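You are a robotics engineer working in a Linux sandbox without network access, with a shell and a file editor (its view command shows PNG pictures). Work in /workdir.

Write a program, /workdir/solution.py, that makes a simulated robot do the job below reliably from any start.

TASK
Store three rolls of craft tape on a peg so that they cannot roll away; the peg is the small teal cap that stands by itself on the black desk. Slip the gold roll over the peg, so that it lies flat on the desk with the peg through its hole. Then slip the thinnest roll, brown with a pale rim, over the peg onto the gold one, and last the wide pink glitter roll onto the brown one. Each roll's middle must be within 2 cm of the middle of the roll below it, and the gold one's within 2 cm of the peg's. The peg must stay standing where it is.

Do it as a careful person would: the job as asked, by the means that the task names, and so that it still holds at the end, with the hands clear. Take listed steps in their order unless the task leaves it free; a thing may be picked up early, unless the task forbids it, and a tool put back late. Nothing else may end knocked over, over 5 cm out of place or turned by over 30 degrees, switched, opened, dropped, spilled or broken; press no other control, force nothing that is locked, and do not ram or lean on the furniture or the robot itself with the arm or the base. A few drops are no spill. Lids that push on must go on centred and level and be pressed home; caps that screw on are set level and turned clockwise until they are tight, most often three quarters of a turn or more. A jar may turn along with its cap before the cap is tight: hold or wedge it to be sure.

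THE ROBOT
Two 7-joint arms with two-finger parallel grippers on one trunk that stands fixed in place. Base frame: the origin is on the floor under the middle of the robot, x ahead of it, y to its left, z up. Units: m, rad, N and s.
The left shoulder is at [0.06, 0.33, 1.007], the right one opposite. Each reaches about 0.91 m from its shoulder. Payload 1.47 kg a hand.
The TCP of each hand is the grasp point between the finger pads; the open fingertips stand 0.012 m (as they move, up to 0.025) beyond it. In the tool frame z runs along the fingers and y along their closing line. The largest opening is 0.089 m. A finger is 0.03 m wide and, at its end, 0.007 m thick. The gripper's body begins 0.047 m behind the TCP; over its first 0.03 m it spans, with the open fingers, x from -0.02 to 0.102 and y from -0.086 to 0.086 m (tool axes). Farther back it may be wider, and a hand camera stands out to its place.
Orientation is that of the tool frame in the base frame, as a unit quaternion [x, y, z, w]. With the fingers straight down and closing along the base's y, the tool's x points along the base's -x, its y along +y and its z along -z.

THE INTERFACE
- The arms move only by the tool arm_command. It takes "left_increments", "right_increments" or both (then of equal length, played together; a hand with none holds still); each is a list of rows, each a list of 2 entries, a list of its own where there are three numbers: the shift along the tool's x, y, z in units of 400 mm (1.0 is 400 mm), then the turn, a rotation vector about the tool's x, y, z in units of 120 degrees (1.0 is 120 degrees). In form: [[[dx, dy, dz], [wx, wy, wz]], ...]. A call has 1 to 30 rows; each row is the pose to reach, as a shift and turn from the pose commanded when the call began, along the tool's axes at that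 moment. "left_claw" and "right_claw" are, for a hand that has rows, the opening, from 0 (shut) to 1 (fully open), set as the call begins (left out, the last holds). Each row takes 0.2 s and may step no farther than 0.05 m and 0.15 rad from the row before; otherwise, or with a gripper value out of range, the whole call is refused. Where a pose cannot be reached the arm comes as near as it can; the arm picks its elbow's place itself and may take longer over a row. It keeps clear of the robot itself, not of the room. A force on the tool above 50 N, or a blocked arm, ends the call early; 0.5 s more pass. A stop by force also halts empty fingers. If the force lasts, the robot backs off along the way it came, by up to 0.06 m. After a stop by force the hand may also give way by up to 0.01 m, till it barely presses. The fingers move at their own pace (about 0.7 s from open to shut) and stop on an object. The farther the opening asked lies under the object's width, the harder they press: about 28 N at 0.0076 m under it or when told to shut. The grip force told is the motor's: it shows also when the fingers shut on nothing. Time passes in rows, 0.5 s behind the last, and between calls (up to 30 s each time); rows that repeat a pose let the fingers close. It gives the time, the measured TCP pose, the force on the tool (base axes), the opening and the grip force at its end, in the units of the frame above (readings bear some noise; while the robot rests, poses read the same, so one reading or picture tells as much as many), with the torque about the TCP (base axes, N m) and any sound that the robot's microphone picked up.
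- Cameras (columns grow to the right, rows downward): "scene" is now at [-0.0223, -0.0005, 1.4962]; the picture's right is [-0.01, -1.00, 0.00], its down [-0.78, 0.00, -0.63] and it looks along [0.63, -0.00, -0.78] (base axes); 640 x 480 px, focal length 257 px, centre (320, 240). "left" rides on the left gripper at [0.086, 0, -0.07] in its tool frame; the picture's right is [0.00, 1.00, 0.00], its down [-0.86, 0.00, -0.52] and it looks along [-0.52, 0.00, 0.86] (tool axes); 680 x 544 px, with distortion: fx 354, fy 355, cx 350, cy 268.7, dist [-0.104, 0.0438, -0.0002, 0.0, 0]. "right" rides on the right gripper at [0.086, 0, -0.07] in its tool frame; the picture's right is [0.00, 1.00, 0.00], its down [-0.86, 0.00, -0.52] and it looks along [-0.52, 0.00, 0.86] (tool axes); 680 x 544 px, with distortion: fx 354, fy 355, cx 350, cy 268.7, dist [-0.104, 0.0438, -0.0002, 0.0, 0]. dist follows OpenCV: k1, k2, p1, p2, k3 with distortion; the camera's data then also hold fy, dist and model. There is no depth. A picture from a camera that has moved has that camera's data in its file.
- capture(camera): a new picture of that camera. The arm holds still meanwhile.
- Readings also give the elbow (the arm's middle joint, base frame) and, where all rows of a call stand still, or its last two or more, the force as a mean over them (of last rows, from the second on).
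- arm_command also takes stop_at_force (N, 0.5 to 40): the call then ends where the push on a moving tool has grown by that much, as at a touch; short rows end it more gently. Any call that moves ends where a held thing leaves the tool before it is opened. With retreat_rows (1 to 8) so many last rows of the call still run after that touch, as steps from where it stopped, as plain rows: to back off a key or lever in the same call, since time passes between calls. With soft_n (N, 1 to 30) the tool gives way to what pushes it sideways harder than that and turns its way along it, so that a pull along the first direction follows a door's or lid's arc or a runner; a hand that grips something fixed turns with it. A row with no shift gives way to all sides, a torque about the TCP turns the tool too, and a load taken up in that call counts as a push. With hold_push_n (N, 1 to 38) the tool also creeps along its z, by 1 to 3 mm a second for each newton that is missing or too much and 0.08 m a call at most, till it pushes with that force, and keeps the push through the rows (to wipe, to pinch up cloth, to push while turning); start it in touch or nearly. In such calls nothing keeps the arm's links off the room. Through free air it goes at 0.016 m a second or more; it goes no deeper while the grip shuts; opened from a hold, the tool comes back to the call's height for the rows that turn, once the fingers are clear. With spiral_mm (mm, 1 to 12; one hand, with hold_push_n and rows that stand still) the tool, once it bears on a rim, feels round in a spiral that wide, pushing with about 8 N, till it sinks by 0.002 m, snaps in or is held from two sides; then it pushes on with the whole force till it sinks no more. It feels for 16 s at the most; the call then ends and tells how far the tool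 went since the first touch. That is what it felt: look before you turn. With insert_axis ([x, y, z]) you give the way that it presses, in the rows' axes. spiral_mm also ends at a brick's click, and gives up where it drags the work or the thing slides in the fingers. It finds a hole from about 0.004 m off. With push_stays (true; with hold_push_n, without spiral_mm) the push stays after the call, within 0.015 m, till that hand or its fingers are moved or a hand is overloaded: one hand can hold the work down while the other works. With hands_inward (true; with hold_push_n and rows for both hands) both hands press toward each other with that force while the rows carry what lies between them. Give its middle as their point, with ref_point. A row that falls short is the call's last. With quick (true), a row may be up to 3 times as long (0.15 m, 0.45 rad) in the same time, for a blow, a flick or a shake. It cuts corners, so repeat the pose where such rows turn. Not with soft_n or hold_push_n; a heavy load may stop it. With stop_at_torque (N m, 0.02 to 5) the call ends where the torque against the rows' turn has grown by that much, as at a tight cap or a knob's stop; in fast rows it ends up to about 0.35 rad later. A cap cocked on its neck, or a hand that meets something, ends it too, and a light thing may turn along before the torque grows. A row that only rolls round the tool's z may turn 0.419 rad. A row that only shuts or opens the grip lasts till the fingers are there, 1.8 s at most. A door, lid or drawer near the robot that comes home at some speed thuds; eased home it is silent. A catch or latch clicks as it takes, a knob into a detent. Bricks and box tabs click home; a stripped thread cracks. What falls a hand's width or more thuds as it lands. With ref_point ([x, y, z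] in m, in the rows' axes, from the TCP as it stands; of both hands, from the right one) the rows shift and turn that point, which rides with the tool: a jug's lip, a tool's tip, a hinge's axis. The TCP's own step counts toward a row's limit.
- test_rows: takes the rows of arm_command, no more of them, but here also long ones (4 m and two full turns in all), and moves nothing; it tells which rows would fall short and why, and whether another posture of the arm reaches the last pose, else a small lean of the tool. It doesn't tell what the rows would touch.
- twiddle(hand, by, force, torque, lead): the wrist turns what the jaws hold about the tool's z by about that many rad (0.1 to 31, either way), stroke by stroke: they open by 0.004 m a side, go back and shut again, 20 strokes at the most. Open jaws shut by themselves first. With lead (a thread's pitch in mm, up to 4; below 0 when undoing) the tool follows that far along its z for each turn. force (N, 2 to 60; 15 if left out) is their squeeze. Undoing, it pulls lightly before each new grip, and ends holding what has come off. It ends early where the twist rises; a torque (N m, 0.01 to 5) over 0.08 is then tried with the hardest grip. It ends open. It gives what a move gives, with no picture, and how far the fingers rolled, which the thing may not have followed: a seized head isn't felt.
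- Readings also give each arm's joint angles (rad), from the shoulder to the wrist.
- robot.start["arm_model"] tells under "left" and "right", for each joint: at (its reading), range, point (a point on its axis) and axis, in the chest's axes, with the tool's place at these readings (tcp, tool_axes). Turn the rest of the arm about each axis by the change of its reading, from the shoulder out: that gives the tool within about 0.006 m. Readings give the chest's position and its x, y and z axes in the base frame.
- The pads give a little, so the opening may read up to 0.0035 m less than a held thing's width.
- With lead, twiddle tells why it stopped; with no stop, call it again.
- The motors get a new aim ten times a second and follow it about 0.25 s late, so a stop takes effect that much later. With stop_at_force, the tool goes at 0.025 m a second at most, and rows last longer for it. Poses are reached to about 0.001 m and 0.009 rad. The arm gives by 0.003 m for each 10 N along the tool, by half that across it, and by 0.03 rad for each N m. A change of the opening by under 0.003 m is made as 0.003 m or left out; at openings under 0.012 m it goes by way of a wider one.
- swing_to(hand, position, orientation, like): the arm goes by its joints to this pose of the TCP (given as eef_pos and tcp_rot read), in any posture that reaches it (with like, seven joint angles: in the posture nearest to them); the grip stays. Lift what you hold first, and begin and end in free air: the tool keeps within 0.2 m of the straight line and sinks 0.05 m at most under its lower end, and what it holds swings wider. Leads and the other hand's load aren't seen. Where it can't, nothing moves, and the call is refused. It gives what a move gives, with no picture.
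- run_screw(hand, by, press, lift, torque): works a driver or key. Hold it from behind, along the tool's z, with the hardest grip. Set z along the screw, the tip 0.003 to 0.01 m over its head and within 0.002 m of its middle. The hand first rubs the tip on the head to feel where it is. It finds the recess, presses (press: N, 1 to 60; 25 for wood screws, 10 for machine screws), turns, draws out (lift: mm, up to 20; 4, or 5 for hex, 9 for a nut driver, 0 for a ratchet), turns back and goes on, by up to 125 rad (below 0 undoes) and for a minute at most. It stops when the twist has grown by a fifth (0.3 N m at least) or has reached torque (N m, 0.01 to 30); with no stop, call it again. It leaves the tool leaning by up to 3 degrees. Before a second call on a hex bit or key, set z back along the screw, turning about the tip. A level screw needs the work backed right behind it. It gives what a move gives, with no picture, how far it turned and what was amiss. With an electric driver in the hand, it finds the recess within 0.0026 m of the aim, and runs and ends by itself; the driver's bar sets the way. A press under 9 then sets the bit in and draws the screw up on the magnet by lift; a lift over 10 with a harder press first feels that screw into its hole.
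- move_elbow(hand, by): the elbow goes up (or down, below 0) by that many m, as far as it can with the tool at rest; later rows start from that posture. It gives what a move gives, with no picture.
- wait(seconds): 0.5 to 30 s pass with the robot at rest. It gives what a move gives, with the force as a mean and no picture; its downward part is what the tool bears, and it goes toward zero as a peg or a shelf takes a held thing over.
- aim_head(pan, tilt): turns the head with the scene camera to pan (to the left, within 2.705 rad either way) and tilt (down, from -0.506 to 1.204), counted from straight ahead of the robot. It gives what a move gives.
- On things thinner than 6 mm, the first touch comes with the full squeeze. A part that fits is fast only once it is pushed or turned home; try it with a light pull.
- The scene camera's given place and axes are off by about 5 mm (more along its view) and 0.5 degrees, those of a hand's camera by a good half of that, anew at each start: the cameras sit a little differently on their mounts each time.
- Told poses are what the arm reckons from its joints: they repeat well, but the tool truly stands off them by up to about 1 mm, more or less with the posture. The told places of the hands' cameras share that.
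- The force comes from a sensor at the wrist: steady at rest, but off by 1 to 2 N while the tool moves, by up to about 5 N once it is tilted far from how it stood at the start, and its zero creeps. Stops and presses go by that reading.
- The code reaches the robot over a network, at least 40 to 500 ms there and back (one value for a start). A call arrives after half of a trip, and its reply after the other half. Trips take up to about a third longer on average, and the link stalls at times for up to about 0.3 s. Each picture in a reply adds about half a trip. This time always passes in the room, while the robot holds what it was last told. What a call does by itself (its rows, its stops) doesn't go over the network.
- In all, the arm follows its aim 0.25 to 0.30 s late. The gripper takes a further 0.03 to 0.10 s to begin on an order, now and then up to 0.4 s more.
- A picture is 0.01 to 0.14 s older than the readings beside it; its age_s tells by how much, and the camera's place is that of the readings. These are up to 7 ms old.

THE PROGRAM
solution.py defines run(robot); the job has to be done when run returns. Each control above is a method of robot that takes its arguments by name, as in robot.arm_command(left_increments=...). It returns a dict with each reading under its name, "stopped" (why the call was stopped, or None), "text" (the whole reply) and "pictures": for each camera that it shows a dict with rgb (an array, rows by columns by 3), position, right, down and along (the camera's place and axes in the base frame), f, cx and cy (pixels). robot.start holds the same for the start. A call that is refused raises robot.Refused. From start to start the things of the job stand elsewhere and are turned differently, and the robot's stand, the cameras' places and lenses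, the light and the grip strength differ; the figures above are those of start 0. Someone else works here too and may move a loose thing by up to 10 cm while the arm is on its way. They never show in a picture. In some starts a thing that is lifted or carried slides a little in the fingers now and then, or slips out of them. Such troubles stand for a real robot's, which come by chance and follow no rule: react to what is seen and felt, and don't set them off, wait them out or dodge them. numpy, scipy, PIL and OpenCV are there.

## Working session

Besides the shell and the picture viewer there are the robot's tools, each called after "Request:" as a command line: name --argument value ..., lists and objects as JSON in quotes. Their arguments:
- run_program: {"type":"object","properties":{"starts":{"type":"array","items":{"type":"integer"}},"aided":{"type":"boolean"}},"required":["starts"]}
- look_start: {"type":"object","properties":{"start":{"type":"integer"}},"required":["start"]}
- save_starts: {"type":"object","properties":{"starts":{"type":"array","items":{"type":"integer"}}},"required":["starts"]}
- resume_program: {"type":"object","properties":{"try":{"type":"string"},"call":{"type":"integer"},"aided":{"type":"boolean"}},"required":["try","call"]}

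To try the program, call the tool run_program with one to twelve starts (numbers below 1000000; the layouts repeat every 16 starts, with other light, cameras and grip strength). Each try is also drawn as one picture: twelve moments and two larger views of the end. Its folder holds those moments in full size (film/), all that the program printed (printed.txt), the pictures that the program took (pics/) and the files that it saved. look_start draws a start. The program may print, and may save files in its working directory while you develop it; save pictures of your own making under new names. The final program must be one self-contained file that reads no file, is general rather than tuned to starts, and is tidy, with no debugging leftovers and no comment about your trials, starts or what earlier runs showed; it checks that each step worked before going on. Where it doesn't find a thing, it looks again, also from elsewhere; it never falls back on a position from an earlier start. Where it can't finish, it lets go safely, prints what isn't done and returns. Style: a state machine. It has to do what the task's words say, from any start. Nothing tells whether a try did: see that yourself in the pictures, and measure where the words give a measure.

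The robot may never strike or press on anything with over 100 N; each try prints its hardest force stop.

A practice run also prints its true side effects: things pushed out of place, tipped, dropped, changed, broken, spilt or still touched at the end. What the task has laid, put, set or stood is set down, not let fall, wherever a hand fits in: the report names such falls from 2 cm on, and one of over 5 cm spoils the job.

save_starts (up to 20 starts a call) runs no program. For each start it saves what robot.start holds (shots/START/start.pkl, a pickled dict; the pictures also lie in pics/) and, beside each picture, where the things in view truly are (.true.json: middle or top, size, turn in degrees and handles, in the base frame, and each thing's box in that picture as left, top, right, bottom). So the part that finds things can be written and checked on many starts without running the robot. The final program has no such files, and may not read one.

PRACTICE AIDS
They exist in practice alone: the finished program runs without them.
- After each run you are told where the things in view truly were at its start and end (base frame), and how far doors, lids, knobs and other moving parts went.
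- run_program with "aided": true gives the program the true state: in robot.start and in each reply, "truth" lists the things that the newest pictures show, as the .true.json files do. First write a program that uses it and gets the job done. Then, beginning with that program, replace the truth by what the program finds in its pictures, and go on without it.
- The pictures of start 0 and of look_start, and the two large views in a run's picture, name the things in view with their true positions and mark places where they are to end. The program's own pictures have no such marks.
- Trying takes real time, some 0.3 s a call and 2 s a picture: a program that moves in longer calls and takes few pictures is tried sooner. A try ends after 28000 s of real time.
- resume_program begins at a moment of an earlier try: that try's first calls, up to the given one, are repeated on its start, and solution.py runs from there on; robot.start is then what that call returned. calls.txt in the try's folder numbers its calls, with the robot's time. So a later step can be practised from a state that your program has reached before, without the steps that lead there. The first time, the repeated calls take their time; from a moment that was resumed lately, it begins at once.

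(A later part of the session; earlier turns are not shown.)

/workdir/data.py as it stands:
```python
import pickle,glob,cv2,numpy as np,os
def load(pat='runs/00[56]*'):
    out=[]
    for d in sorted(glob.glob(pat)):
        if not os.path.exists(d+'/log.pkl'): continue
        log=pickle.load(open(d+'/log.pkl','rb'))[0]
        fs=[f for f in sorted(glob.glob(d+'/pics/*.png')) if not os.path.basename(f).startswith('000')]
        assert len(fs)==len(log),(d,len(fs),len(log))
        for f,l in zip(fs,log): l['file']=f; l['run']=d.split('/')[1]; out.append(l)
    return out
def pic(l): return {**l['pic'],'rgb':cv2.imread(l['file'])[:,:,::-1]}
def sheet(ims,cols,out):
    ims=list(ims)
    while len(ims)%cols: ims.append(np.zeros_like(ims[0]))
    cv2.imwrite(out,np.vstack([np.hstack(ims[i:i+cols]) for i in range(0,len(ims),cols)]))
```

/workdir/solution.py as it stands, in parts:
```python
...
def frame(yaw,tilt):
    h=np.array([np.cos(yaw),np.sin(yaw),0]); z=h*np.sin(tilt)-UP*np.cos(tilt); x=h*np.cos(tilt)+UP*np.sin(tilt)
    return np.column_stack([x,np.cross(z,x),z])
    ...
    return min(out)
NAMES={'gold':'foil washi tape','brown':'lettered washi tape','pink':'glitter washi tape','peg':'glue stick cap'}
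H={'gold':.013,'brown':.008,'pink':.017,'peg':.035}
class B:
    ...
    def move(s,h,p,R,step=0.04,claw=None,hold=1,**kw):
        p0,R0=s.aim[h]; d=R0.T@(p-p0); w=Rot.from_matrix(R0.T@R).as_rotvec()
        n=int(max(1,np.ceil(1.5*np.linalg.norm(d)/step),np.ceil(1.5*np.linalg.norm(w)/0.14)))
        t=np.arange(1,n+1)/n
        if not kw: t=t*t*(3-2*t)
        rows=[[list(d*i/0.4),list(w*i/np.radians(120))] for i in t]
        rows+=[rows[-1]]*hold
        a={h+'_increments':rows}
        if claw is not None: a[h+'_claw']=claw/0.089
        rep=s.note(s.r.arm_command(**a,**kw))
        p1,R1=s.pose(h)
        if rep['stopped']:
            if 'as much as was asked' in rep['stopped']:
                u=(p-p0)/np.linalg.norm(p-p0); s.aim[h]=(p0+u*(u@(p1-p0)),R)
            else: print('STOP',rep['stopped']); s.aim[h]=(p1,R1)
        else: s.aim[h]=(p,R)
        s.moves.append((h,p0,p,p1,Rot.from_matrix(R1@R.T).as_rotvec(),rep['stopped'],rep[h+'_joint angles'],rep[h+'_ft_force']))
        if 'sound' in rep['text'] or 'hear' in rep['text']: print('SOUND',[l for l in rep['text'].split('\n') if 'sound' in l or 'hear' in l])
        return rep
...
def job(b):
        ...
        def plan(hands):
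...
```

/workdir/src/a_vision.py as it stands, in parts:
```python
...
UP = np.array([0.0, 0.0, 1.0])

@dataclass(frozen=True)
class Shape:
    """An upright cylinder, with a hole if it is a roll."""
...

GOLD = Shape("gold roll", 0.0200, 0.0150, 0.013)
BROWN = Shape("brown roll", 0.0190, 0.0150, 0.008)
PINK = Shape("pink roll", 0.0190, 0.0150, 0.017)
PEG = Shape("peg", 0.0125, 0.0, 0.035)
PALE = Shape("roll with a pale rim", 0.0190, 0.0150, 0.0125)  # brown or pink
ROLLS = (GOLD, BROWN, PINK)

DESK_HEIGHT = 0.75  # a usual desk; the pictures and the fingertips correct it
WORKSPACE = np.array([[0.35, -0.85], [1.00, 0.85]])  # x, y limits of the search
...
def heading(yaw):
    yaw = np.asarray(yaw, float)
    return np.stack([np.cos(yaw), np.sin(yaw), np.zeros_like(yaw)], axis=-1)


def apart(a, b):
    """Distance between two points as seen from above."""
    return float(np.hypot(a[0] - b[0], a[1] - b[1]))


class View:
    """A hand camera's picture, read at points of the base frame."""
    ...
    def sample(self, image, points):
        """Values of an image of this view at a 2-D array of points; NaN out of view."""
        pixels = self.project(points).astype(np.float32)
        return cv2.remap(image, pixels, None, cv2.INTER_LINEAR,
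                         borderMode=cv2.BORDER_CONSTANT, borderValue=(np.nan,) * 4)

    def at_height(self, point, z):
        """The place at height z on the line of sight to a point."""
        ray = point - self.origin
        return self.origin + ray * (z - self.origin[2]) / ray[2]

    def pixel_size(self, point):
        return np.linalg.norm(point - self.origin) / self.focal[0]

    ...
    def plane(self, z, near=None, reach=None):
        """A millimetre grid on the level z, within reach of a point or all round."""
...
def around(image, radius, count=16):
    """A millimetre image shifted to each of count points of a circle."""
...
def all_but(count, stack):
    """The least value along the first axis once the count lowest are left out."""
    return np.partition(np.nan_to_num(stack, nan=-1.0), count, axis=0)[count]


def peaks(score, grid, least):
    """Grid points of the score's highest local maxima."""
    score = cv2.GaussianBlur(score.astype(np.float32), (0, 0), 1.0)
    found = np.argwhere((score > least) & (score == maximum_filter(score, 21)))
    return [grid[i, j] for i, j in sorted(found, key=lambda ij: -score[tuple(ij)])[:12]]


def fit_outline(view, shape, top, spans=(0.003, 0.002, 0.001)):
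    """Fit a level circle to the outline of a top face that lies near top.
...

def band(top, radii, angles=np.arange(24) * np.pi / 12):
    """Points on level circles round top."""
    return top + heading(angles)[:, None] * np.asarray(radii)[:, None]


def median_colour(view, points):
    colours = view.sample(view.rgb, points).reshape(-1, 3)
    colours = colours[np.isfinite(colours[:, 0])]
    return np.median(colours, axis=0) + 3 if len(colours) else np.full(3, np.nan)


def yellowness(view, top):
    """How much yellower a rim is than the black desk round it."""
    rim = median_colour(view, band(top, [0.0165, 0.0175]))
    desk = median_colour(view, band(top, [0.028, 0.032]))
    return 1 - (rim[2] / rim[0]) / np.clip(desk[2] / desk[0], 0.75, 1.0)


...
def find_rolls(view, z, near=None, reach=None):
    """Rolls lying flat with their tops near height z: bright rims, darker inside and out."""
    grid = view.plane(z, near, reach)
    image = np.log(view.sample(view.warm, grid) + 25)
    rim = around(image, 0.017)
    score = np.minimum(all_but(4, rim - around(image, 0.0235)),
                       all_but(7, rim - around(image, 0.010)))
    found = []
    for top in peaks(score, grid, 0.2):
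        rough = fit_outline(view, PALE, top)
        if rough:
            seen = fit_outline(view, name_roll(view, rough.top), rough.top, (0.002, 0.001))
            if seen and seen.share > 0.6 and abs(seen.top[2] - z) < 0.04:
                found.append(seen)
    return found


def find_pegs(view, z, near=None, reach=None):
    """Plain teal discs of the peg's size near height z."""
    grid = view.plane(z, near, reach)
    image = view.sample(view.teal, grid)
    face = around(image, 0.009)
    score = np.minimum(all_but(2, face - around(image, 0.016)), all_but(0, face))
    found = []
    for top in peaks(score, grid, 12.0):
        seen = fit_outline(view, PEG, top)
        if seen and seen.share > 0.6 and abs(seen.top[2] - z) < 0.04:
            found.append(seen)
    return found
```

View /workdir/pics/a.png

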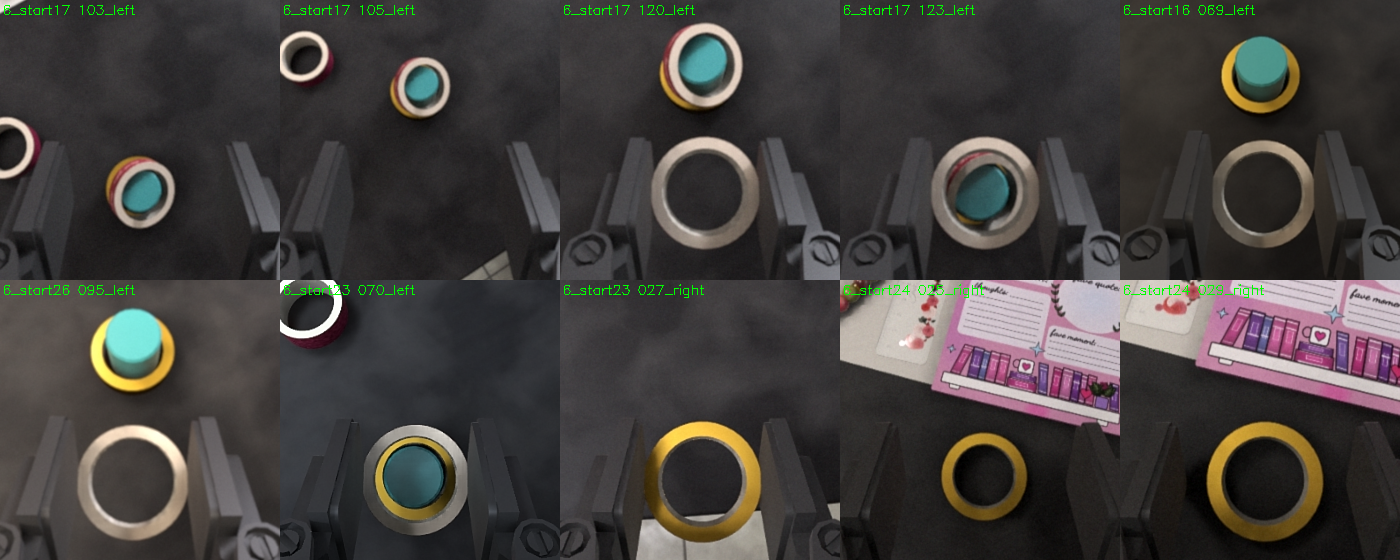

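```bash
cd /workdir; python3 - <<'E'
s=open('src/a_vision.py').read()
s=s.replace('''GOLD = Shape("gold roll", 0.0200, 0.0150, 0.013)
BROWN = Shape("brown roll", 0.0190, 0.0150, 0.008)
PINK = Shape("pink roll", 0.0190, 0.0150, 0.017)''','''GOLD = Shape("gold roll", 0.0208, 0.0155, 0.013)
BROWN = Shape("brown roll", 0.0197, 0.0155, 0.008)
PINK = Shape("pink roll", 0.0197, 0.0155, 0.017)''').replace('0.0190, 0.0150, 0.0125)','0.0197, 0.0155, 0.0125)')
s=s.replace("around(image, 0.017)","around(image, 0.0175)").replace("[0.0165, 0.0175]","[0.017, 0.018]").replace("around(image, 0.0235)","around(image, 0.024)")
s=s.replace("all_but(2, face - around(image, 0.016))","all_but(5, face - around(image, 0.016))")
a=s.index('def find_pegs')
s=s[:a]+'''def find_pegs(view, z, near=None, reach=None):
    """Plain teal discs of the peg's size near height z, with dark desk round them."""
    grid = view.plane(z, near, reach)
    image = view.sample(view.teal, grid)
    face = around(image, 0.009)
    score = np.minimum(all_but(5, face - around(image, 0.016)), all_but(0, face))
    found = []
    for top in peaks(score, grid, 12.0):
        seen = locate(view, PEG, top, 0.003, 0.016)
        if seen and seen.share > 0.5 and abs(seen.top[2] - z) < 0.04:
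            face = median_colour(view, band(seen.top, [0.004, 0.008]))
            desk = median_colour(view, band(seen.top, [0.035, 0.045]))
            if desk[1] < 0.8 * face[1] and face[0] < 0.85 * face[1]:
                found.append(seen)
    return found
'''
s=s.replace('''def band(top''','''def locate(view, shape, top, aside=0.006, rise=0.008):
    """Find a top face that should be at top, give or take aside and rise."""
    image = view.teal if shape is PEG else view.warm
    steps = np.arange(-aside, aside + 1e-6, 0.00075)
    shifts = np.array([[x, y, 0.0] for x in steps for y in steps])
    tops = np.vstack([view.at_height(top, top[2] + dz) + shifts
                      for dz in np.linspace(-rise, rise, 7)])
    rays, margin = heading(np.arange(36) * np.pi / 18), 0.0003 + view.pixel_size(top)
    inner, outer = (view.sample(image, tops[:, None] + rays * (shape.radius + side * margin))
                    for side in (-1, 1))
    votes = np.nan_to_num(np.clip((inner - outer) / (inner + 20), -0.05, 0.3)).mean(axis=1)
    return fit_outline(view, shape, tops[votes.argmax()], (0.0015, 0.001))


def band(top''')
open('src/a_vision.py','w').write(s)
E
cat > src/b_motion.py <<'E'


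# ---------------------------------------------------------------- the hands

FULL_OPENING = 0.089
HOLD_OPENING = 0.030   # well under a roll's width, yet wider than the peg
HELD_WIDTH = 0.034     # jaws wider than this have a roll between them
ROLL_WIDTH = 0.039
HALF_FINGER = 0.015
TOUCH_FORCE = 3.5
LEAN = np.radians(45)
SURVEY_LEAN = np.radians(38)
ELBOW_UP = [0.0, -0.3, 0.0, 2.3, 0.0, 0.4, 0.0]


class Hindered(Exception):
    """A move did not get where it was sent."""


class Dropped(Exception):
    """The held roll has left the fingers."""


def fingertip(opening):
    """How far the fingertips stand beyond the TCP; they swing on 55 mm links."""
    return np.sqrt(0.055 ** 2 - (opening / 2 - 0.009) ** 2) - 0.0299


def corner(opening=ROLL_WIDTH):
    """The point between the leaning fingers' lowest corners, in the tool frame."""
    return np.array([-HALF_FINGER, 0.0, fingertip(opening)])


@dataclass(frozen=True)
class Pose:
    """A hand leaning toward the direction yaw, jaws level, its corner at point."""
    point: np.ndarray
    yaw: float
    lean: float

    @property
    def rotation(self):
        ahead = heading(self.yaw)
        x = ahead * np.cos(self.lean) + UP * np.sin(self.lean)
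        z = ahead * np.sin(self.lean) - UP * np.cos(self.lean)
        return np.column_stack([x, np.cross(z, x), z])

    @property
    def tcp(self):
        return self.point - self.rotation @ corner()

    def at(self, place=None, z=None):
        """The same lean above another place, at another height, or both."""
        x, y = (self.point if place is None else place)[:2]
        return Pose(np.array([x, y, self.point[2] if z is None else z]), self.yaw, self.lean)

    def back(self, distance):
        return self.at(self.point - distance * heading(self.yaw))


class Arm:
    """One arm with its hand."""

    def __init__(self, robot, name, readings):
        self.robot, self.name, self.readings = robot, name, readings
        model = robot.start["arm_model"][name]
        joints = np.array(model["point"])
        self.shoulder = joints[1] + readings["chest position"]
        self.side = np.sign(self.shoulder[1])
        self.span = np.linalg.norm(joints[3] - joints[1]) + np.linalg.norm(joints[4] - joints[3])
        hand = np.array(model["tcp"]) - joints[5]
        self.wrist_back = abs(hand @ model["axis"][6])
        self.wrist_aside = np.sqrt(hand @ hand - self.wrist_back ** 2)
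        self.pose = None          # the last pose asked for
        self.parked = False
        self.holding = False
        self.camera_offset = np.zeros(3)  # ahead of and left of where the camera is said to be
        self.seen_desk = None     # the desk's height as this camera sees it

    @property
    def tcp(self):
        return np.array(self.readings[self.name + "_eef_pos"])

    @property
    def rotation(self):
        return Rotation.from_quat(self.readings[self.name + "_tcp_rot"]).as_matrix()

    @property
    def opening(self):
        return self.readings[self.name + "_grip_width"]

    @property
    def here(self):
        point = self.tcp + self.rotation @ corner()
        return self.pose.at(point, point[2])

    def bearing(self, place):
        return np.arctan2(*(place[:2] - self.shoulder[:2])[::-1])

    def stretch(self, pose):
        """How far the wrist is from the shoulder in a pose."""
        x, y, z = pose.rotation.T @ (self.shoulder - pose.tcp)
        return np.hypot(z + self.wrist_back, np.hypot(x, y) - self.wrist_aside)

    def swing(self, pose):
        """Go to a pose in free air by the joints, ending with the elbow up."""
        self.readings.update(self.robot.swing_to(
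            hand=self.name, position=pose.tcp.tolist(), like=ELBOW_UP,
            orientation=Rotation.from_matrix(pose.rotation).as_quat().tolist()))
        self.pose, self.parked = pose, False
        if np.linalg.norm(self.tcp - pose.tcp) > 0.02:
            raise Hindered

    def move(self, pose, opening=None, pace=0.04):
        """Go straight to a pose, starting and stopping gently; pace is the longest row."""
        for _ in range(2):
            shift, turn = self._way_to(pose)
            count = int(1.5 * max(np.linalg.norm(shift) / pace, np.linalg.norm(turn) / 0.14)) + 1
            if count > 28:
                here = self.here
                self.move(Pose((here.point + pose.point) / 2, (here.yaw + pose.yaw) / 2,
                               (here.lean + pose.lean) / 2), opening, pace)
                return self.move(pose, opening, pace)
            part = np.minimum(np.arange(1, count + 2) / count, 1.0)
            stopped = self._play(pose, shift, turn, part * part * (3 - 2 * part), opening)
            if stopped:
                break
            if np.linalg.norm(self.tcp - pose.tcp) < 0.004:
                return
        raise Hindered

    def feel_down(self, lowest):
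        """Sink slowly until something is touched; False if nothing is, down to lowest."""
        pose = self.here.at(z=lowest)
        shift, turn = self._way_to(pose)
        count = min(int(np.linalg.norm(shift) / 0.003) + 1, 30)
        return self._play(pose, shift, turn, np.arange(1, count + 1) / count, None,
                          stop_at_force=TOUCH_FORCE)

    def set_jaws(self, opening):
        self._play(self.pose, np.zeros(3), np.zeros(3), np.ones(3), opening)

    def _way_to(self, pose):
        """Shift and turn to a pose, in the tool's axes."""
        same_lean = (pose.yaw, pose.lean) == (self.pose.yaw, self.pose.lean)
        turn = Rotation.from_matrix(self.rotation.T @ pose.rotation).as_rotvec()
        if same_lean and np.linalg.norm(turn) < 0.015:
            return self.rotation.T @ (pose.point - self.here.point), np.zeros(3)
        return self.rotation.T @ (pose.tcp - self.tcp), turn

    def _play(self, pose, shift, turn, parts, opening, **options):
        """Run one call; tells whether it was stopped."""
        options[self.name + "_increments"] = [
            [(part * shift / 0.4).tolist(), (part * turn / np.radians(120)).tolist()]
            for part in parts]
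        if opening is not None:
            options[self.name + "_claw"] = min(opening / FULL_OPENING, 1.0)
        reply = self.robot.arm_command(**options)
        self.readings.update(reply)
        self.pose, self.parked = pose, False
        if self.holding and self.opening < HELD_WIDTH:
            self.holding = False
            raise Dropped
        return bool(reply["stopped"])


# ---------------------------------------------------------------- planning

LOOK_BACK = 0.085  # a roll is named from this far before it


def hand_points(opening):
    """Points that fill the fingers, their links and the gripper's body, in the tool frame."""
    tip, pad = fingertip(opening), opening / 2
    boxes = (((-0.015, 0.015), (pad, pad + 0.009), (tip - 0.022, tip)),
             ((-0.016, 0.016), (pad, pad + 0.017), (tip - 0.045, tip - 0.022)),
             ((-0.016, 0.016), (pad - 0.010, pad + 0.037), (tip - 0.075, tip - 0.048)),
             ((-0.020, 0.020), (0.0, pad + 0.042), (-0.077, -0.047)),
             ((-0.040, 0.000), (0.0, 0.055), (-0.130, -0.077)))
    half = np.vstack([
        np.stack(np.meshgrid(*(np.linspace(a, b, int((b - a) / 0.007) + 2) for a, b in box)),
                 axis=-1).reshape(-1, 3) for box in boxes])
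    return np.vstack([half, half * [1, -1, 1]])


HAND_POINTS = {opening: hand_points(opening) for opening in (0.060, 0.050)}


@dataclass
class Obstacle:
    top: np.ndarray
    radius: float


@dataclass
class Stance:
    """How a hand stands at a roll, and how awkward that is."""
    cost: float
    pose: Pose
    opening: float
    possible: bool


def clearance(pose, opening, obstacles):
    points = pose.tcp + HAND_POINTS[opening] @ pose.rotation.T
    least = 1.0
    for obstacle in obstacles:
        gap = points - obstacle.top
        aside = np.maximum(np.hypot(gap[:, 0], gap[:, 1]) - obstacle.radius, 0)
        least = min(least, np.hypot(aside, np.maximum(gap[:, 2], 0)).min())
    return least


def best_stance(arm, point, lean, obstacles, failed=()):
    """The easiest way for an arm to stand at point, away from stances that have failed."""
    stances = []
    for aside in np.radians(np.arange(-70, 71, 5)):
        pose = Pose(point, arm.bearing(point) + aside, lean)
        spare = arm.span - arm.stretch(pose)
        folded = arm.stretch(pose.back(LOOK_BACK))
        cost = abs(aside) + 60 * max(0, 0.035 - spare) + 30 * max(0, 0.22 - folded)
        cost += sum(1.0 for name, yaw in failed if name == arm.name and abs(yaw - pose.yaw) < 0.3)
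        for opening in HAND_POINTS:
            room = clearance(pose, opening, obstacles)
            possible = spare > 0.003 and room > 0.001
            total = cost + 150 * max(0, 0.015 - room) + 60 * (0.060 - opening) + 50 * (not possible)
            stances.append(Stance(total, pose, opening, possible))
    return min(stances, key=lambda stance: stance.cost)


def route(start, goal, obstacles, depth):
    """Places to pass on the way to goal so that a roll is not carried over anything.

    depth gives the least and greatest x at which there is known to be desk.
    """
    def cost(places):
        legs = list(zip([start] + places, places))
        path = np.vstack([np.linspace(a[:2], b[:2], 25) for a, b in legs])
        nearest = [np.linalg.norm(path - o.top[:2], axis=1).min() for o in obstacles]
        return (sum(apart(a, b) for a, b in legs) + 0.03 * len(places)
                + 10 * sum(max(0, 0.058 - d) for d in nearest))

    detours = [o.top + 0.075 * heading(angle)
               for o in obstacles for angle in np.arange(12) * np.pi / 6]
    return min([[goal]] + [[via, goal] for via in detours if depth[0] <= via[0] <= depth[1]],
               key=cost)
E
cat > src/c_job.py <<'E'


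# ---------------------------------------------------------------- the job

GRIP_HEIGHT = 0.001    # of the fingers' corners over the desk
CARRY_HEIGHT = 0.047   # just clear of the peg
TRAVEL_HEIGHT = 0.08
BEFORE_PEG = 0.06
MAX_SETBACKS = 20      # for each roll
MAX_STEPS = 600

# Where the hands look from, as x and distance out to their own side.
SURVEY_PLACES = ((0.52, 0.24), (0.58, 0.04), (0.58, 0.48), (0.44, 0.12), (0.66, 0.30))
PARK_PLACE = (0.52, 0.42)


class State(Enum):
    SURVEY = auto()     # look over the desk for the peg and the next roll
    CHOOSE = auto()     # pick the arm and its stances
    CALIBRATE = auto()  # measure the hand's camera and the peg together
    APPROACH = auto()   # look at the roll from close by and make sure which it is
    REACH = auto()      # put the open fingers down on both sides of it
    GRASP = auto()
    CARRY = auto()
    ALIGN = auto()      # centre the roll's hole on the peg
    LOWER = auto()
    CHECK = auto()      # see that the roll lies flat round the peg
    UNHOOK = auto()     # take a roll off that hangs on the peg's top
    SET_DOWN = auto()   # put a badly held roll on the desk, to take it anew
    LOST = auto()       # the roll has slipped out
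    BACK_OFF = auto()   # a move was hindered
    END = auto()


@dataclass
class LooseRoll:
    shape: Shape
    place: np.ndarray


class Job:
    """The state machine: each state is a method that gives the next state."""

    def __init__(self, robot):
        self.robot = robot
        readings = dict(robot.start)
        self.arms = [Arm(robot, name, readings) for name in ("left", "right")]
        self.arm = None            # the arm at work
        self.desk, self.desk_felt = DESK_HEIGHT, False
        self.peg = None            # its place
        self.loose = []            # rolls that lie on the desk
        self.depth = [np.inf, -np.inf]  # the range of x in which things were seen
        self.stacked = []
        self.pick = self.put = None  # stances at the roll and at the peg
        self.hang = None           # the held roll's top from the fingers' corner, tool frame
        self.first_hang = None     # its height over the corner when it was gripped
        self.failed = []           # (arm, yaw) of stances that led nowhere
        self.setbacks = 0
        self.check_due = False     # the roll may have landed on the peg
        self.trouble = "it ran out of steps"

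    def run(self):
        state = State.SURVEY
        for _ in range(MAX_STEPS):
            if state is State.END:
                break
            if self.setbacks > MAX_SETBACKS:
                self.trouble = f"too many attempts at the {self.roll.name} failed"
                break
            try:
                state = getattr(self, state.name.lower())()
            except Dropped:
                state = self.setback(State.LOST)
            except (Hindered, self.robot.Refused):
                state = self.setback(State.BACK_OFF)
        self.finish()

    def setback(self, state):
        self.setbacks += 1
        return state

    # ------------------------------------------------------------ what is known

    @property
    def roll(self):
        return ROLLS[len(self.stacked)]

    @property
    def stack_top(self):
        return self.desk + sum(roll.height for roll in self.stacked)

    @property
    def peg_top(self):
        return self.above(self.peg, PEG.height)

    def above(self, place, height):
        return np.array([place[0], place[1], self.desk + height])

    def target(self):
        """The loose roll that is, or may be, the next one."""
        for shape in (self.roll, PALE):
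            for loose in self.loose:
                if loose.shape is shape:
                    return loose
        return None

    def obstacles(self, but=None, peg=True):
        things = [Obstacle(self.above(loose.place, PINK.height), GOLD.radius)
                  for loose in self.loose if loose is not but]
        if peg:
            things.append(Obstacle(self.peg_top, PEG.radius))
            if self.stacked:
                things.append(Obstacle(np.append(self.peg[:2], self.stack_top), GOLD.radius))
        return things

    def look(self):
        arm = self.arm
        picture = self.robot.capture(camera=arm.name)["pictures"][arm.name]
        shift = Rotation.from_rotvec(arm.pose.yaw * UP).apply(arm.camera_offset)
        if arm.seen_desk is not None:
            shift[2] = self.desk - arm.seen_desk
        return View(picture, shift)

    def note_rolls(self, view, near=None, reach=None):
        """Enter the rolls that a view shows; gives their entries."""
        entries = []
        for seen in find_rolls(view, self.desk + PALE.height, near, reach):
            place = view.at_height(seen.top, self.desk + seen.shape.height)
            if self.peg is not None and apart(place, self.peg) < 0.02:
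                continue
            shape = PALE if seen.shape in self.stacked else seen.shape
            entry = next((e for e in self.loose if apart(e.place, place) < 0.025), None)
            if entry is None:
                self.loose = [e for e in self.loose
                              if shape is PALE or e.shape is not shape or e in entries]
                entry = LooseRoll(shape, place)
                self.loose.append(entry)
            entry.place = place
            if shape is not PALE:
                for other in self.loose:
                    if other.shape is shape:
                        other.shape = PALE
                entry.shape = shape
            entries.append(entry)
            self.note_desk(place)
        return entries

    def note_peg(self, view, near=None, reach=None):
        pegs = find_pegs(view, self.desk + PEG.height, near, reach)
        if pegs:
            self.peg = view.at_height(pegs[0].top, self.desk + PEG.height)
            self.note_desk(self.peg)
        return bool(pegs)

    def note_desk(self, place):
        self.depth = [min(self.depth[0], place[0]), max(self.depth[1], place[0])]

    def see_peg(self, view, least_share=0.5):
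        """Measure the peg anew where it was last seen; tells whether it is there."""
        seen = locate(view, PEG, self.peg_top, 0.009)
        if not seen or seen.share < least_share:
            return False
        self.peg = view.at_height(seen.top, self.peg_top[2])
        return True

    def see_held(self, view):
        """Measure the roll in the fingers; gives its top, or None if it sits badly."""
        arm = self.arm
        point = arm.here.point
        seen = locate(view, self.roll, point + arm.rotation @ self.hang)
        if not seen or seen.share < 0.5 or seen.oval > 0.0004:
            return None
        self.hang = arm.rotation.T @ (seen.top - point)
        if self.first_hang is None:
            self.first_hang = seen.top[2] - point[2]
        return seen.top if self.sag < self.roll.height - GRIP_HEIGHT - 0.002 else None

    @property
    def sag(self):
        """How far the held roll has slid down in the fingers."""
        return self.first_hang - (self.arm.rotation @ self.hang)[2]

    # ------------------------------------------------------------ getting about

    def high_pose(self, arm, place):
        return Pose(self.above((place[0], place[1] * arm.side), 0.25), 0.0, SURVEY_LEAN)

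    def rise(self, arm, height=TRAVEL_HEIGHT):
        if arm.here.point[2] < self.desk + height - 0.003:
            arm.move(arm.here.at(z=self.desk + height), pace=0.02)

    def travel(self, arm, pose, opening=None):
        self.rise(arm)
        arm.move(pose, opening)

    def park(self, arm):
        if not arm.parked:
            self.travel(arm, self.high_pose(arm, PARK_PLACE))
            arm.parked = True

    def use(self, arm):
        """Make this the arm at work, with the other one out of its way."""
        for other in self.arms:
            if other is not arm:
                self.park(other)
        self.arm = arm

    def unfold(self):
        """Turn both hands so that their cameras are on top; either may have to go first."""
        for place in (SURVEY_PLACES[0], PARK_PLACE, SURVEY_PLACES[0]):
            for arm in self.arms:
                if arm.pose is None:
                    try:
                        arm.swing(self.high_pose(arm, place))
                    except (Hindered, self.robot.Refused):
                        arm.pose = None
        return all(arm.pose is not None for arm in self.arms)

    def let_go(self, opening):
        self.arm.holding = False
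        self.arm.set_jaws(opening)
        if self.arm.opening < opening - 0.004:
            self.arm.set_jaws(opening)

    # ------------------------------------------------------------ the states

    def survey(self):
        if not self.unfold():
            self.trouble = "the hands could not be brought over the desk"
            return State.END
        for index, place in enumerate(SURVEY_PLACES):
            for arm in self.arms:
                if index == 0:
                    self.arm = arm
                else:
                    self.use(arm)
                pose = self.high_pose(arm, place)
                if np.linalg.norm(arm.here.point - pose.point) > 0.01:
                    self.travel(arm, pose, FULL_OPENING)
                view = self.look()
                if self.peg is None:
                    self.note_peg(view)
                self.note_rolls(view)
            if self.peg is not None and self.target():
                return State.CHOOSE
        self.trouble = f"the {(PEG if self.peg is None else self.roll).name} was not found"
        return State.END

    def choose(self):
        target = self.target()
        if self.peg is None or target is None:
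            return State.CHECK if self.check_due and self.peg is not None else State.SURVEY
        at_peg = np.append(self.peg[:2], self.stack_top + GRIP_HEIGHT)
        plans = []
        for arm in self.arms:
            for lean in LEAN + np.radians([0, 5, 10]):
                pick = best_stance(arm, self.above(target.place, GRIP_HEIGHT), lean,
                                   self.obstacles(but=target), self.failed)
                put = best_stance(arm, at_peg, lean, self.obstacles(but=target, peg=False))
                cost = (pick.cost + min(put.cost, 20) + 15 * (lean - LEAN)
                        + abs(arm.bearing(target.place)) + 0.2 * (arm is not self.arm))
                plans.append((cost, arm, pick, put))
        _, arm, self.pick, self.put = min(plans, key=lambda plan: plan[0])
        if not self.pick.possible:
            self.trouble = f"no hand can get at the {self.roll.name}"
            return State.END
        self.use(arm)
        return State.CALIBRATE if arm.seen_desk is None else State.APPROACH

    def calibrate(self):
        """Seen with the hand turned both ways, the peg seems to circle by the camera's error."""
        arm, terms, places, heights = self.arm, [], [], []
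        arm.camera_offset = np.zeros(3)
        for turn in (0.6, -0.6, 0.0):
            pose = Pose(self.above(self.peg, TRAVEL_HEIGHT), arm.bearing(self.peg) + turn, LEAN)
            while arm.stretch(pose) > arm.span - 0.015:
                pose = pose.back(0.01)
            self.travel(arm, pose, 0.060)
            view = self.look()
            pegs = find_pegs(view, self.peg_top[2], self.peg, 0.05)
            if not pegs:
                self.peg = None
                return self.setback(State.SURVEY)
            self.peg = pegs[0].top
            turned = Rotation.from_rotvec(pose.yaw * UP).as_matrix()[:2, :2]
            terms.append(np.hstack([np.eye(2), -turned]))
            places.append(pegs[0].top[:2])
            heights.append(pegs[0].top[2])
        terms, places = np.vstack(terms), np.concatenate(places)
        fit = np.linalg.lstsq(terms, places, rcond=None)[0]
        if np.abs(terms @ fit - places).max() > 0.0015 or np.hypot(*fit[2:]) > 0.012:
            return self.setback(State.CALIBRATE)
        arm.camera_offset = np.append(fit[2:], 0.0)
        arm.seen_desk = np.median(heights) - PEG.height
        if not self.desk_felt and abs(arm.seen_desk - self.desk) > 0.012:
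            self.desk = arm.seen_desk
        self.peg = self.above(fit[:2], PEG.height)
        return State.CHOOSE

    def approach(self):
        target = self.target()
        expected = target.place
        pose = self.pick.pose.at(expected, self.desk + TRAVEL_HEIGHT).back(LOOK_BACK)
        self.travel(self.arm, pose, self.pick.opening)
        target.shape = PALE
        if not any(entry is target for entry in self.note_rolls(self.look(), expected, 0.17)):
            self.loose = [loose for loose in self.loose if loose is not target]
            return self.setback(State.CHOOSE)
        if target.shape is PALE:
            self.failed.append((self.arm.name, pose.yaw))
        if target.shape is not self.roll or apart(target.place, expected) > 0.008:
            return self.setback(State.CHOOSE)
        return State.REACH

    def reach(self):
        arm, target, pose = self.arm, self.target(), self.pick.pose
        arm.move(pose.at(target.place, self.desk + CARRY_HEIGHT))
        if not self.see_loose(target):
            return self.setback(State.CHOOSE)
        arm.move(pose.at(target.place, self.desk + CARRY_HEIGHT))
        touched = arm.feel_down(self.desk - 0.015)
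        surface = (arm.tcp + arm.rotation @ corner(arm.opening))[2]
        if not touched or surface > self.desk + (0.005 if self.desk_felt else 0.014):
            self.failed.append((arm.name, pose.yaw))
            return self.setback(State.CHOOSE)
        if not self.desk_felt:
            self.desk, self.desk_felt = surface, True
        arm.move(arm.here.at(z=surface + GRIP_HEIGHT))
        if not self.see_loose(target):
            return self.setback(State.CHOOSE)
        if apart(target.place, arm.here.point) > 0.0008:
            arm.move(pose.at(target.place, surface + GRIP_HEIGHT))
        return State.GRASP

    def see_loose(self, target):
        """Measure the roll under the hand anew; tells whether it is still there."""
        view, top = self.look(), self.above(target.place, self.roll.height)
        seen = locate(view, self.roll, top)
        if not seen or seen.share < 0.55 or abs(seen.top[2] - top[2]) > 0.014:
            return False
        target.place = view.at_height(seen.top, top[2])
        return True

    def grasp(self):
        arm, target = self.arm, self.target()
        if not self.close_on_roll():
            self.failed.append((arm.name, arm.pose.yaw))
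            return self.setback(State.CHOOSE)
        self.loose = [loose for loose in self.loose if loose is not target]
        self.hang = arm.rotation.T @ UP * (self.roll.height - GRIP_HEIGHT)
        self.first_hang = None
        if self.see_held(self.look()) is None:
            self.let_go(self.pick.opening)
            self.loose.append(target)
            self.failed.append((arm.name, arm.pose.yaw))
            return self.setback(State.CHOOSE)
        self.check_due = False
        return State.CARRY if self.put.possible else self.setback(State.SET_DOWN)

    def close_on_roll(self):
        """Shut the jaws; they open again unless they hold something as wide as a roll."""
        arm, opening = self.arm, self.arm.opening
        arm.set_jaws(HOLD_OPENING)
        if arm.opening > ROLL_WIDTH + 0.005:
            arm.set_jaws(HOLD_OPENING)
        arm.holding = HELD_WIDTH < arm.opening < ROLL_WIDTH + 0.005
        if not arm.holding:
            self.let_go(opening)
        return arm.holding

    def carry_to(self, pose):
        arm = self.arm
        self.rise(arm, CARRY_HEIGHT)
        depth = (min(self.depth[0], self.peg[0] - 0.08), self.depth[1])
        for place in route(arm.here.point, pose.point, self.obstacles(), depth):
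            arm.move(pose.at(place, self.desk + CARRY_HEIGHT), pace=0.028)

    def carry(self):
        arm, pose = self.arm, self.put.pose.at(self.peg)
        self.carry_to(pose.back(BEFORE_PEG))
        view = self.look()
        top = self.see_held(view)
        if top is None:
            return self.setback(State.SET_DOWN)
        if not self.see_peg(view, 0.35):
            self.note_peg(view, self.peg, 0.15)
            return self.setback(State.SET_DOWN)
        arm.move(arm.here.at(arm.here.point + self.peg - top, self.desk + CARRY_HEIGHT + self.sag),
                 pace=0.02)
        return State.ALIGN

    def align(self):
        arm = self.arm
        for tolerance in (0.0, 0.0006, 0.0007, 0.0009, 0.0012, 0.0015):
            view = self.look()
            top = self.see_held(view)
            if top is None or not self.see_peg(view):
                break
            if apart(top, self.peg) < tolerance:
                return State.LOWER
            arm.move(arm.here.at(arm.here.point + self.peg - top,
                                 self.peg_top[2] + GRIP_HEIGHT + self.sag + 0.005))
        return self.setback(State.SET_DOWN)

    def lower(self):
        arm = self.arm
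        seated = self.stack_top + GRIP_HEIGHT + self.sag
        for _ in range(2):
            touched = arm.feel_down(seated - 0.007)
            if arm.here.point[2] < seated + 0.004:
                break
        if not touched or arm.here.point[2] > seated + 0.004:
            return self.setback(State.SET_DOWN)
        self.let_go(self.put.opening)
        self.check_due = True
        return State.CHECK

    def check(self):
        arm, covered = self.arm, False
        self.check_due = False
        for height in (0.06, 0.09):
            self.rise(arm, self.stack_top - self.desk + height)
            arm.move(self.put.pose.at(self.peg, self.stack_top + height), self.put.opening)
            view = self.look()
            peg_seen = self.see_peg(view, 0.7)
            top = np.append(self.peg[:2], self.stack_top + self.roll.height)
            seen = locate(view, self.roll, top, 0.0045, 0.009)
            if (peg_seen and seen and seen.share > 0.55 and seen.oval < 0.0006
                    and abs(seen.top[2] - top[2]) < 0.006 and apart(seen.top, top) < 0.006
                    and (self.roll is GOLD or yellowness(view, seen.top) < 0.36)):
                self.stacked.append(self.roll)
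                self.failed, self.setbacks = [], 0
                return State.END if len(self.stacked) == len(ROLLS) else State.CHOOSE
            covered = covered or not peg_seen
        return self.setback(State.UNHOOK if covered else State.CHOOSE)

    def unhook(self):
        arm = self.arm
        arm.move(self.put.pose.at(self.peg, self.desk + CARRY_HEIGHT + 0.01), 0.060)
        arm.feel_down(max(self.stack_top + 0.002, self.peg_top[2] - 0.013))
        if not self.close_on_roll():
            self.check_due = True
            return self.setback(State.SURVEY)
        self.rise(arm, CARRY_HEIGHT + 0.012)
        return State.SET_DOWN

    def set_down(self):
        """The free place is beside the peg, where both arms reach."""
        arm = self.arm
        obstacles, stances = self.obstacles(), []
        for x in (self.peg[0], self.peg[0] - 0.06):
            for y in self.peg[1] + arm.side * np.array([0.09, 0.14, 0.19, -0.09, -0.14]):
                point = self.above((x, y), GRIP_HEIGHT)
                if all(apart(point, obstacle.top) > 0.07 for obstacle in obstacles):
                    stance = best_stance(arm, point, arm.pose.lean, obstacles)
                    stances.append((stance.cost + 2 * apart(point, arm.here.point), stance))
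        stance = min(stances, key=lambda entry: entry[0])[1]
        self.carry_to(stance.pose)
        for _ in range(2):
            arm.feel_down(self.desk - 0.005)
            if arm.here.point[2] < self.desk + 0.02:
                break
        self.let_go(stance.opening)
        self.loose.append(LooseRoll(self.roll, stance.pose.point))
        return State.CHOOSE

    def lost(self):
        arm = self.arm
        place = arm.here.point
        self.let_go(self.put.opening)
        self.rise(arm)
        self.check_due = apart(place, self.peg) < 0.09
        arm.move(arm.here.at(z=self.desk + 0.12).back(0.05))
        self.note_rolls(self.look(), place, 0.2)
        return State.CHOOSE

    def back_off(self):
        arm = self.arm
        if arm.holding:
            return State.SET_DOWN
        self.failed.append((arm.name, arm.pose.yaw))
        for arm in self.arms:
            self.rise(arm, 0.14)
            arm.swing(self.high_pose(arm, PARK_PLACE))
            arm.parked = True
        return State.CHOOSE

    def finish(self):
        """Put down what is held, take the hands clear and say how things stand."""
        for arm in self.arms:
            try:
                if arm.holding:
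                    self.arm, arm.holding = arm, False
                    arm.feel_down(self.desk - 0.005)
                    self.let_go(0.060)
                if arm.pose is not None:
                    self.park(arm)
            except (Hindered, self.robot.Refused):
                print(f"The {arm.name} hand could not be parked.")
        missing = ", ".join(roll.name for roll in ROLLS if roll not in self.stacked)
        print(f"Not on the peg: {missing}; {self.trouble}." if missing
              else "The gold, brown and pink rolls are on the peg.")


def run(robot):
    Job(robot).run()
E
cat > src/z_debug.py <<'E'


# ======== development only
import pickle as _pk, traceback as _tb
_NAMES={'gold':'foil washi tape','brown':'lettered washi tape','pink':'glitter washi tape','peg':'glue stick cap'}
class _Spy:
    def __init__(s,r): s.r=r; s.start=r.start; s.Refused=r.Refused; s.truth={}; s.log=[]; s.trace=[]; s.job=None; s.state=''; s.note(r.start); s.peg0=None; s.events=[]; s.clock=0
    def note(s,rep):
        for k in rep.get('truth') or []: s.truth[k['name']]=k
        return rep
    def __getattr__(s,n):
        f=getattr(s.r,n)
        def g(**k):
            try: rep=s.note(f(**k))
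            except s.r.Refused as e: s.say('REFUSED '+str(e)[:200],True); raise
            s.clock=rep.get('clock',s.clock); j=s.job; a=j.arm
            if n=='capture':
                s.log.append(dict(tag=s.state+' '+(j.roll.name.split()[0] if len(j.stacked)<3 else ''),hand=k['camera'],pic={x:v for x,v in rep['pictures'][k['camera']].items() if x!='rgb'},truth={x:s.truth.get(v) for x,v in _NAMES.items()},pose=(a.tcp,a.rotation),w=a.opening,off=a.camera_offset,seen_desk=a.seen_desk,desk=j.desk,yaw=a.pose.yaw))
                s.say('  pic %d'%(len(s.log)-1))
            elif rep['stopped'] and 'as much as was asked' not in rep['stopped']: s.say('STOP '+rep['stopped'][:90],'left the tool' not in rep['stopped'])
            p=s.truth.get(_NAMES['peg'])
            if p:
                if s.peg0 is None: s.peg0=p
                if np.abs(np.subtract(p['centre'],s.peg0['centre'])).max()>0.0015 or p['tilt']>1+s.peg0['tilt']: s.say('PEG %s tilt %s in %s'%(p['centre'],p['tilt'],s.state),True); s.peg0=p
            return rep
        return g
    def say(s,t,loud=False):
        s.trace.append('%6.1f %s'%(s.clock,t))
        if loud: s.events.append(t)
_locate=locate
def run(robot):
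    global locate
    spy=_Spy(robot); job=Job(spy); spy.job=job
    def loc(view,shape,top,*a,**k):
        r=_locate(view,shape,top,*a,**k)
        spy.say('    locate %s %s'%(shape.name,r and (np.round((r.top-top)*1000,1).tolist(),round(float(r.share),2),round(r.oval*1000,2)))); return r
    locate=loc
    def wrap(name,f):
        def g():
            spy.state=name; n=job.setbacks; r=job.roll.name[:5]
            spy.say(name+' '+r+' '+str([(l.shape.name[:5],np.round(l.place[:2],3).tolist()) for l in job.loose])+' peg %s'%(None if job.peg is None else np.round(job.peg,4)))
            try: out=f()
            except Exception as e: spy.say('%s/%s:%s'%(r,name,type(e).__name__),True); raise
            if name=='choose' and job.pick: spy.say('   %s pick %s put %s'%(job.arm.name,*[np.round([x.cost,x.pose.yaw,x.pose.lean,x.opening,job.arm.stretch(x.pose)],3) for x in (job.pick,job.put)]))
            if name in('align','lower') and job.arm.holding: spy.say('   sag %.1f here %s'%(job.sag*1000,np.round(job.arm.here.point,4)))
            if name=='align':
                t=spy.truth.get(_NAMES[job.roll.name.split()[0]]); p=spy.truth.get(_NAMES['peg'])
                if t and p:
                    e=np.subtract(t['centre'],p['centre'])[:2]*1000; spy.say('%s align err %s tilt %s'%(r,e.round(),t['tilt']),np.abs(e).max()>1.5 or t['tilt']>3)
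            if job.setbacks>n: spy.say('%s/%s>%s'%(r,name,out.name),True)
            return out
        return g
    if '_inject' in globals(): _inject(job,spy)
    for st in State:
        if st is not State.END: setattr(job,st.name.lower(),wrap(st.name.lower(),getattr(job,st.name.lower())))
    try: job.run()
    finally:
        _pk.dump((spy.log,None),open('log.pkl','wb')); open('trace.txt','w').write('\n'.join(spy.trace)+'\n'); print('; '.join(spy.events))
E
sed -i 's/^@dataclass\nclass LooseRoll/X/' src/c_job.py; python3 - <<'E'
s=open('/workdir/src/c_job.py').read().replace('@dataclass\nclass LooseRoll','@dataclass(eq=False)\nclass LooseRoll'); open('/workdir/src/c_job.py','w').write(s)
E
cat > mk.sh <<'E'
#!/bin/bash
cd /workdir; cat src/a_vision.py src/b_motion.py src/c_job.py > final.py
if [ "$1" = final ]; then cp final.py solution.py; else cat final.py src/z_debug.py $2 > solution.py; fi
python3 -c "import runpy; runpy.run_path('solution.py')"
E
chmod +x mk.sh; ./mk.sh dev; python3 tv.py | cut -c1-150 | grep -v "'other'\|'down'"
```

```text
FALSE runs/005_start13/pics/004_left.png survey peg [725.59 -69.2  779.02] 0.6388888888888888
MISS runs/005_start13/pics/022_right.png down gold gold [185.24 387.56]
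FALSE runs/005_start19/pics/004_left.png survey peg [635.4  -25.21 778.08] 0.6666666666666666
FALSE runs/005_start19/pics/109_left.png approach pink peg [623.24 -22.62 792.91] 0.5138888888888888
FALSE runs/005_start2/pics/004_left.png survey peg [721.6  -65.69 785.19] 0.6527777777777778
FALSE runs/005_start2/pics/016_right.png approach gold peg [ 738.02 -114.88  766.53] 0.5833333333333334
FALSE runs/005_start2/pics/098_left.png approach brown peg [ 742.95 -105.26  756.45] 0.5833333333333334
FALSE runs/005_start6/pics/004_left.png survey peg [721.69 -19.54 789.12] 0.6111111111111112
FALSE runs/005_start6/pics/018_right.png hover gold peg [740.71 -48.23 756.59] 0.5416666666666666
FALSE runs/005_start6/pics/054_left.png approach brown peg [735.79 -40.67 775.49] 0.6111111111111112
FALSE runs/005_start6/pics/056_left.png hover brown peg [738.72 -43.99 771.32] 0.5694444444444444
FALSE runs/006_start16/pics/005_right.png survey peg [679.22 -66.37 786.4 ] 0.5972222222222222
WRONG runs/006_start16/pics/009_right.png cal gold roll with a pale rim 0.8782311765918733 0.013000000000000001
FALSE runs/006_start17/pics/005_right.png survey peg [679.03 -65.44 786.59] 0.6111111111111112
FALSE runs/006_start17/pics/041_right.png hover gold peg [687.89 -55.12 760.48] 0.5833333333333334
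MISS runs/006_start17/pics/085_left.png down brown brown [345.19 368.41]
MISS runs/006_start17/pics/108_left.png approach pink peg [508.55 212.99]
FALSE runs/006_start20/pics/004_left.png survey peg [686.93 -74.87 774.71] 0.5972222222222222
FALSE runs/006_start21/pics/004_left.png survey peg [718.28 -14.92 793.12] 0.625
FALSE runs/006_start24/pics/004_left.png survey peg [631.86  40.77 807.89] 0.5277777777777778
FALSE runs/006_start24/pics/105_left.png approach brown peg [642.21   1.94 765.06] 0.6527777777777778
FALSE runs/006_start25/pics/005_right.png survey peg [632.59 -65.69 780.86] 0.6388888888888888
FALSE runs/006_start25/pics/022_right.png down gold peg [635.69 -51.57 753.24] 0.5416666666666666
FALSE runs/006_start25/pics/076_left.png approach brown peg [643.74 -53.89 759.22] 0.5694444444444444
FALSE runs/006_start25/pics/078_left.png hover brown peg [641.14 -52.14 759.57] 0.5833333333333334
MISS runs/006_start25/pics/082_left.png down brown peg [637.66  56.07]
FALSE runs/006_start26/pics/004_left.png survey peg [678.74 -18.88 786.28] 0.6111111111111112
FALSE runs/006_start26/pics/005_right.png survey peg [681.05 -67.88 781.79] 0.5833333333333334
0.2622711560363142
('approach', 'brown') 16 mean [ 1.47  0.67  0.91  1.    0.02 -0.01  8.67] sd [1.74 1.81 3.8 ] min [ 1.    0.01 -0.17  8.  ] max [0.05 0.12 9.  ]
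('approach', 'gold') 20 mean [ 0.47 -0.1   0.17  1.    0.02  0.69 13.26] sd [1.42 1.55 3.18] min [ 1.   0.   0.4 13. ] max [ 0.04  0.72 13.5 ]
('approach', 'pink') 14 mean [ 0.71  0.38 -1.42  1.    0.03  0.02 17.21] sd [1.79 1.35 3.41] min [ 1.    0.01 -0.15 17.  ] max [ 0.05  0.13 18.  ]
('cal', 'peg') 72 mean [ 0.66 -0.08  0.35  0.99  0.06  0.3    nan] sd [1.55 1.71 3.43] min [ 0.93  0.01 -0.04   nan] max [0.14 0.7   nan]
('hover', 'brown') 16 mean [1.14 0.58 0.01 1.   0.02 0.06  nan] sd [1.81 1.85 3.86] min [ 1.    0.   -0.16   nan] max [0.04 0.15  nan]
('hover', 'gold') 19 mean [-0.05 -0.16  0.5   0.99  0.02  0.72 13.5 ] sd [1.48 1.33 2.95] min [ 0.83  0.    0.63 13.5 ] max [ 0.05  0.76 13.5 ]
('hover', 'pink') 14 mean [ 0.86 -0.03 -2.12  0.99  0.02  0.07   nan] sd [1.4  1.83 3.32] min [ 0.9   0.   -0.11   nan] max [0.12 0.15  nan]
('survey', 'brown') 15 mean [ 0.97  1.29  3.59  0.99  0.06 -0.03  8.89] sd [2.98 2.97 4.96] min [ 0.86  0.01 -0.15  8.  ] max [ 0.22  0.1  10.  ]
('survey', 'gold') 13 mean [ 1.01 -0.17  0.76  1.    0.03  0.63 13.96] sd [1.86 1.92 3.52] min [ 0.99  0.01  0.56 13.  ] max [ 0.09  0.67 15.5 ]
('survey', 'peg') 21 mean [ 0.78  2.01  3.76  0.96  0.24 -0.05 11.31] sd [2.29 3.19 7.61] min [ 0.9   0.02 -0.22  7.5 ] max [ 0.49  0.01 18.5 ]
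('survey', 'pink') 14 mean [ 0.16  1.37  1.05  1.    0.05 -0.03 17.38] sd [2.75 2.66 5.18] min [ 1.    0.02 -0.15 17.  ] max [ 0.12  0.08 19.  ]
```

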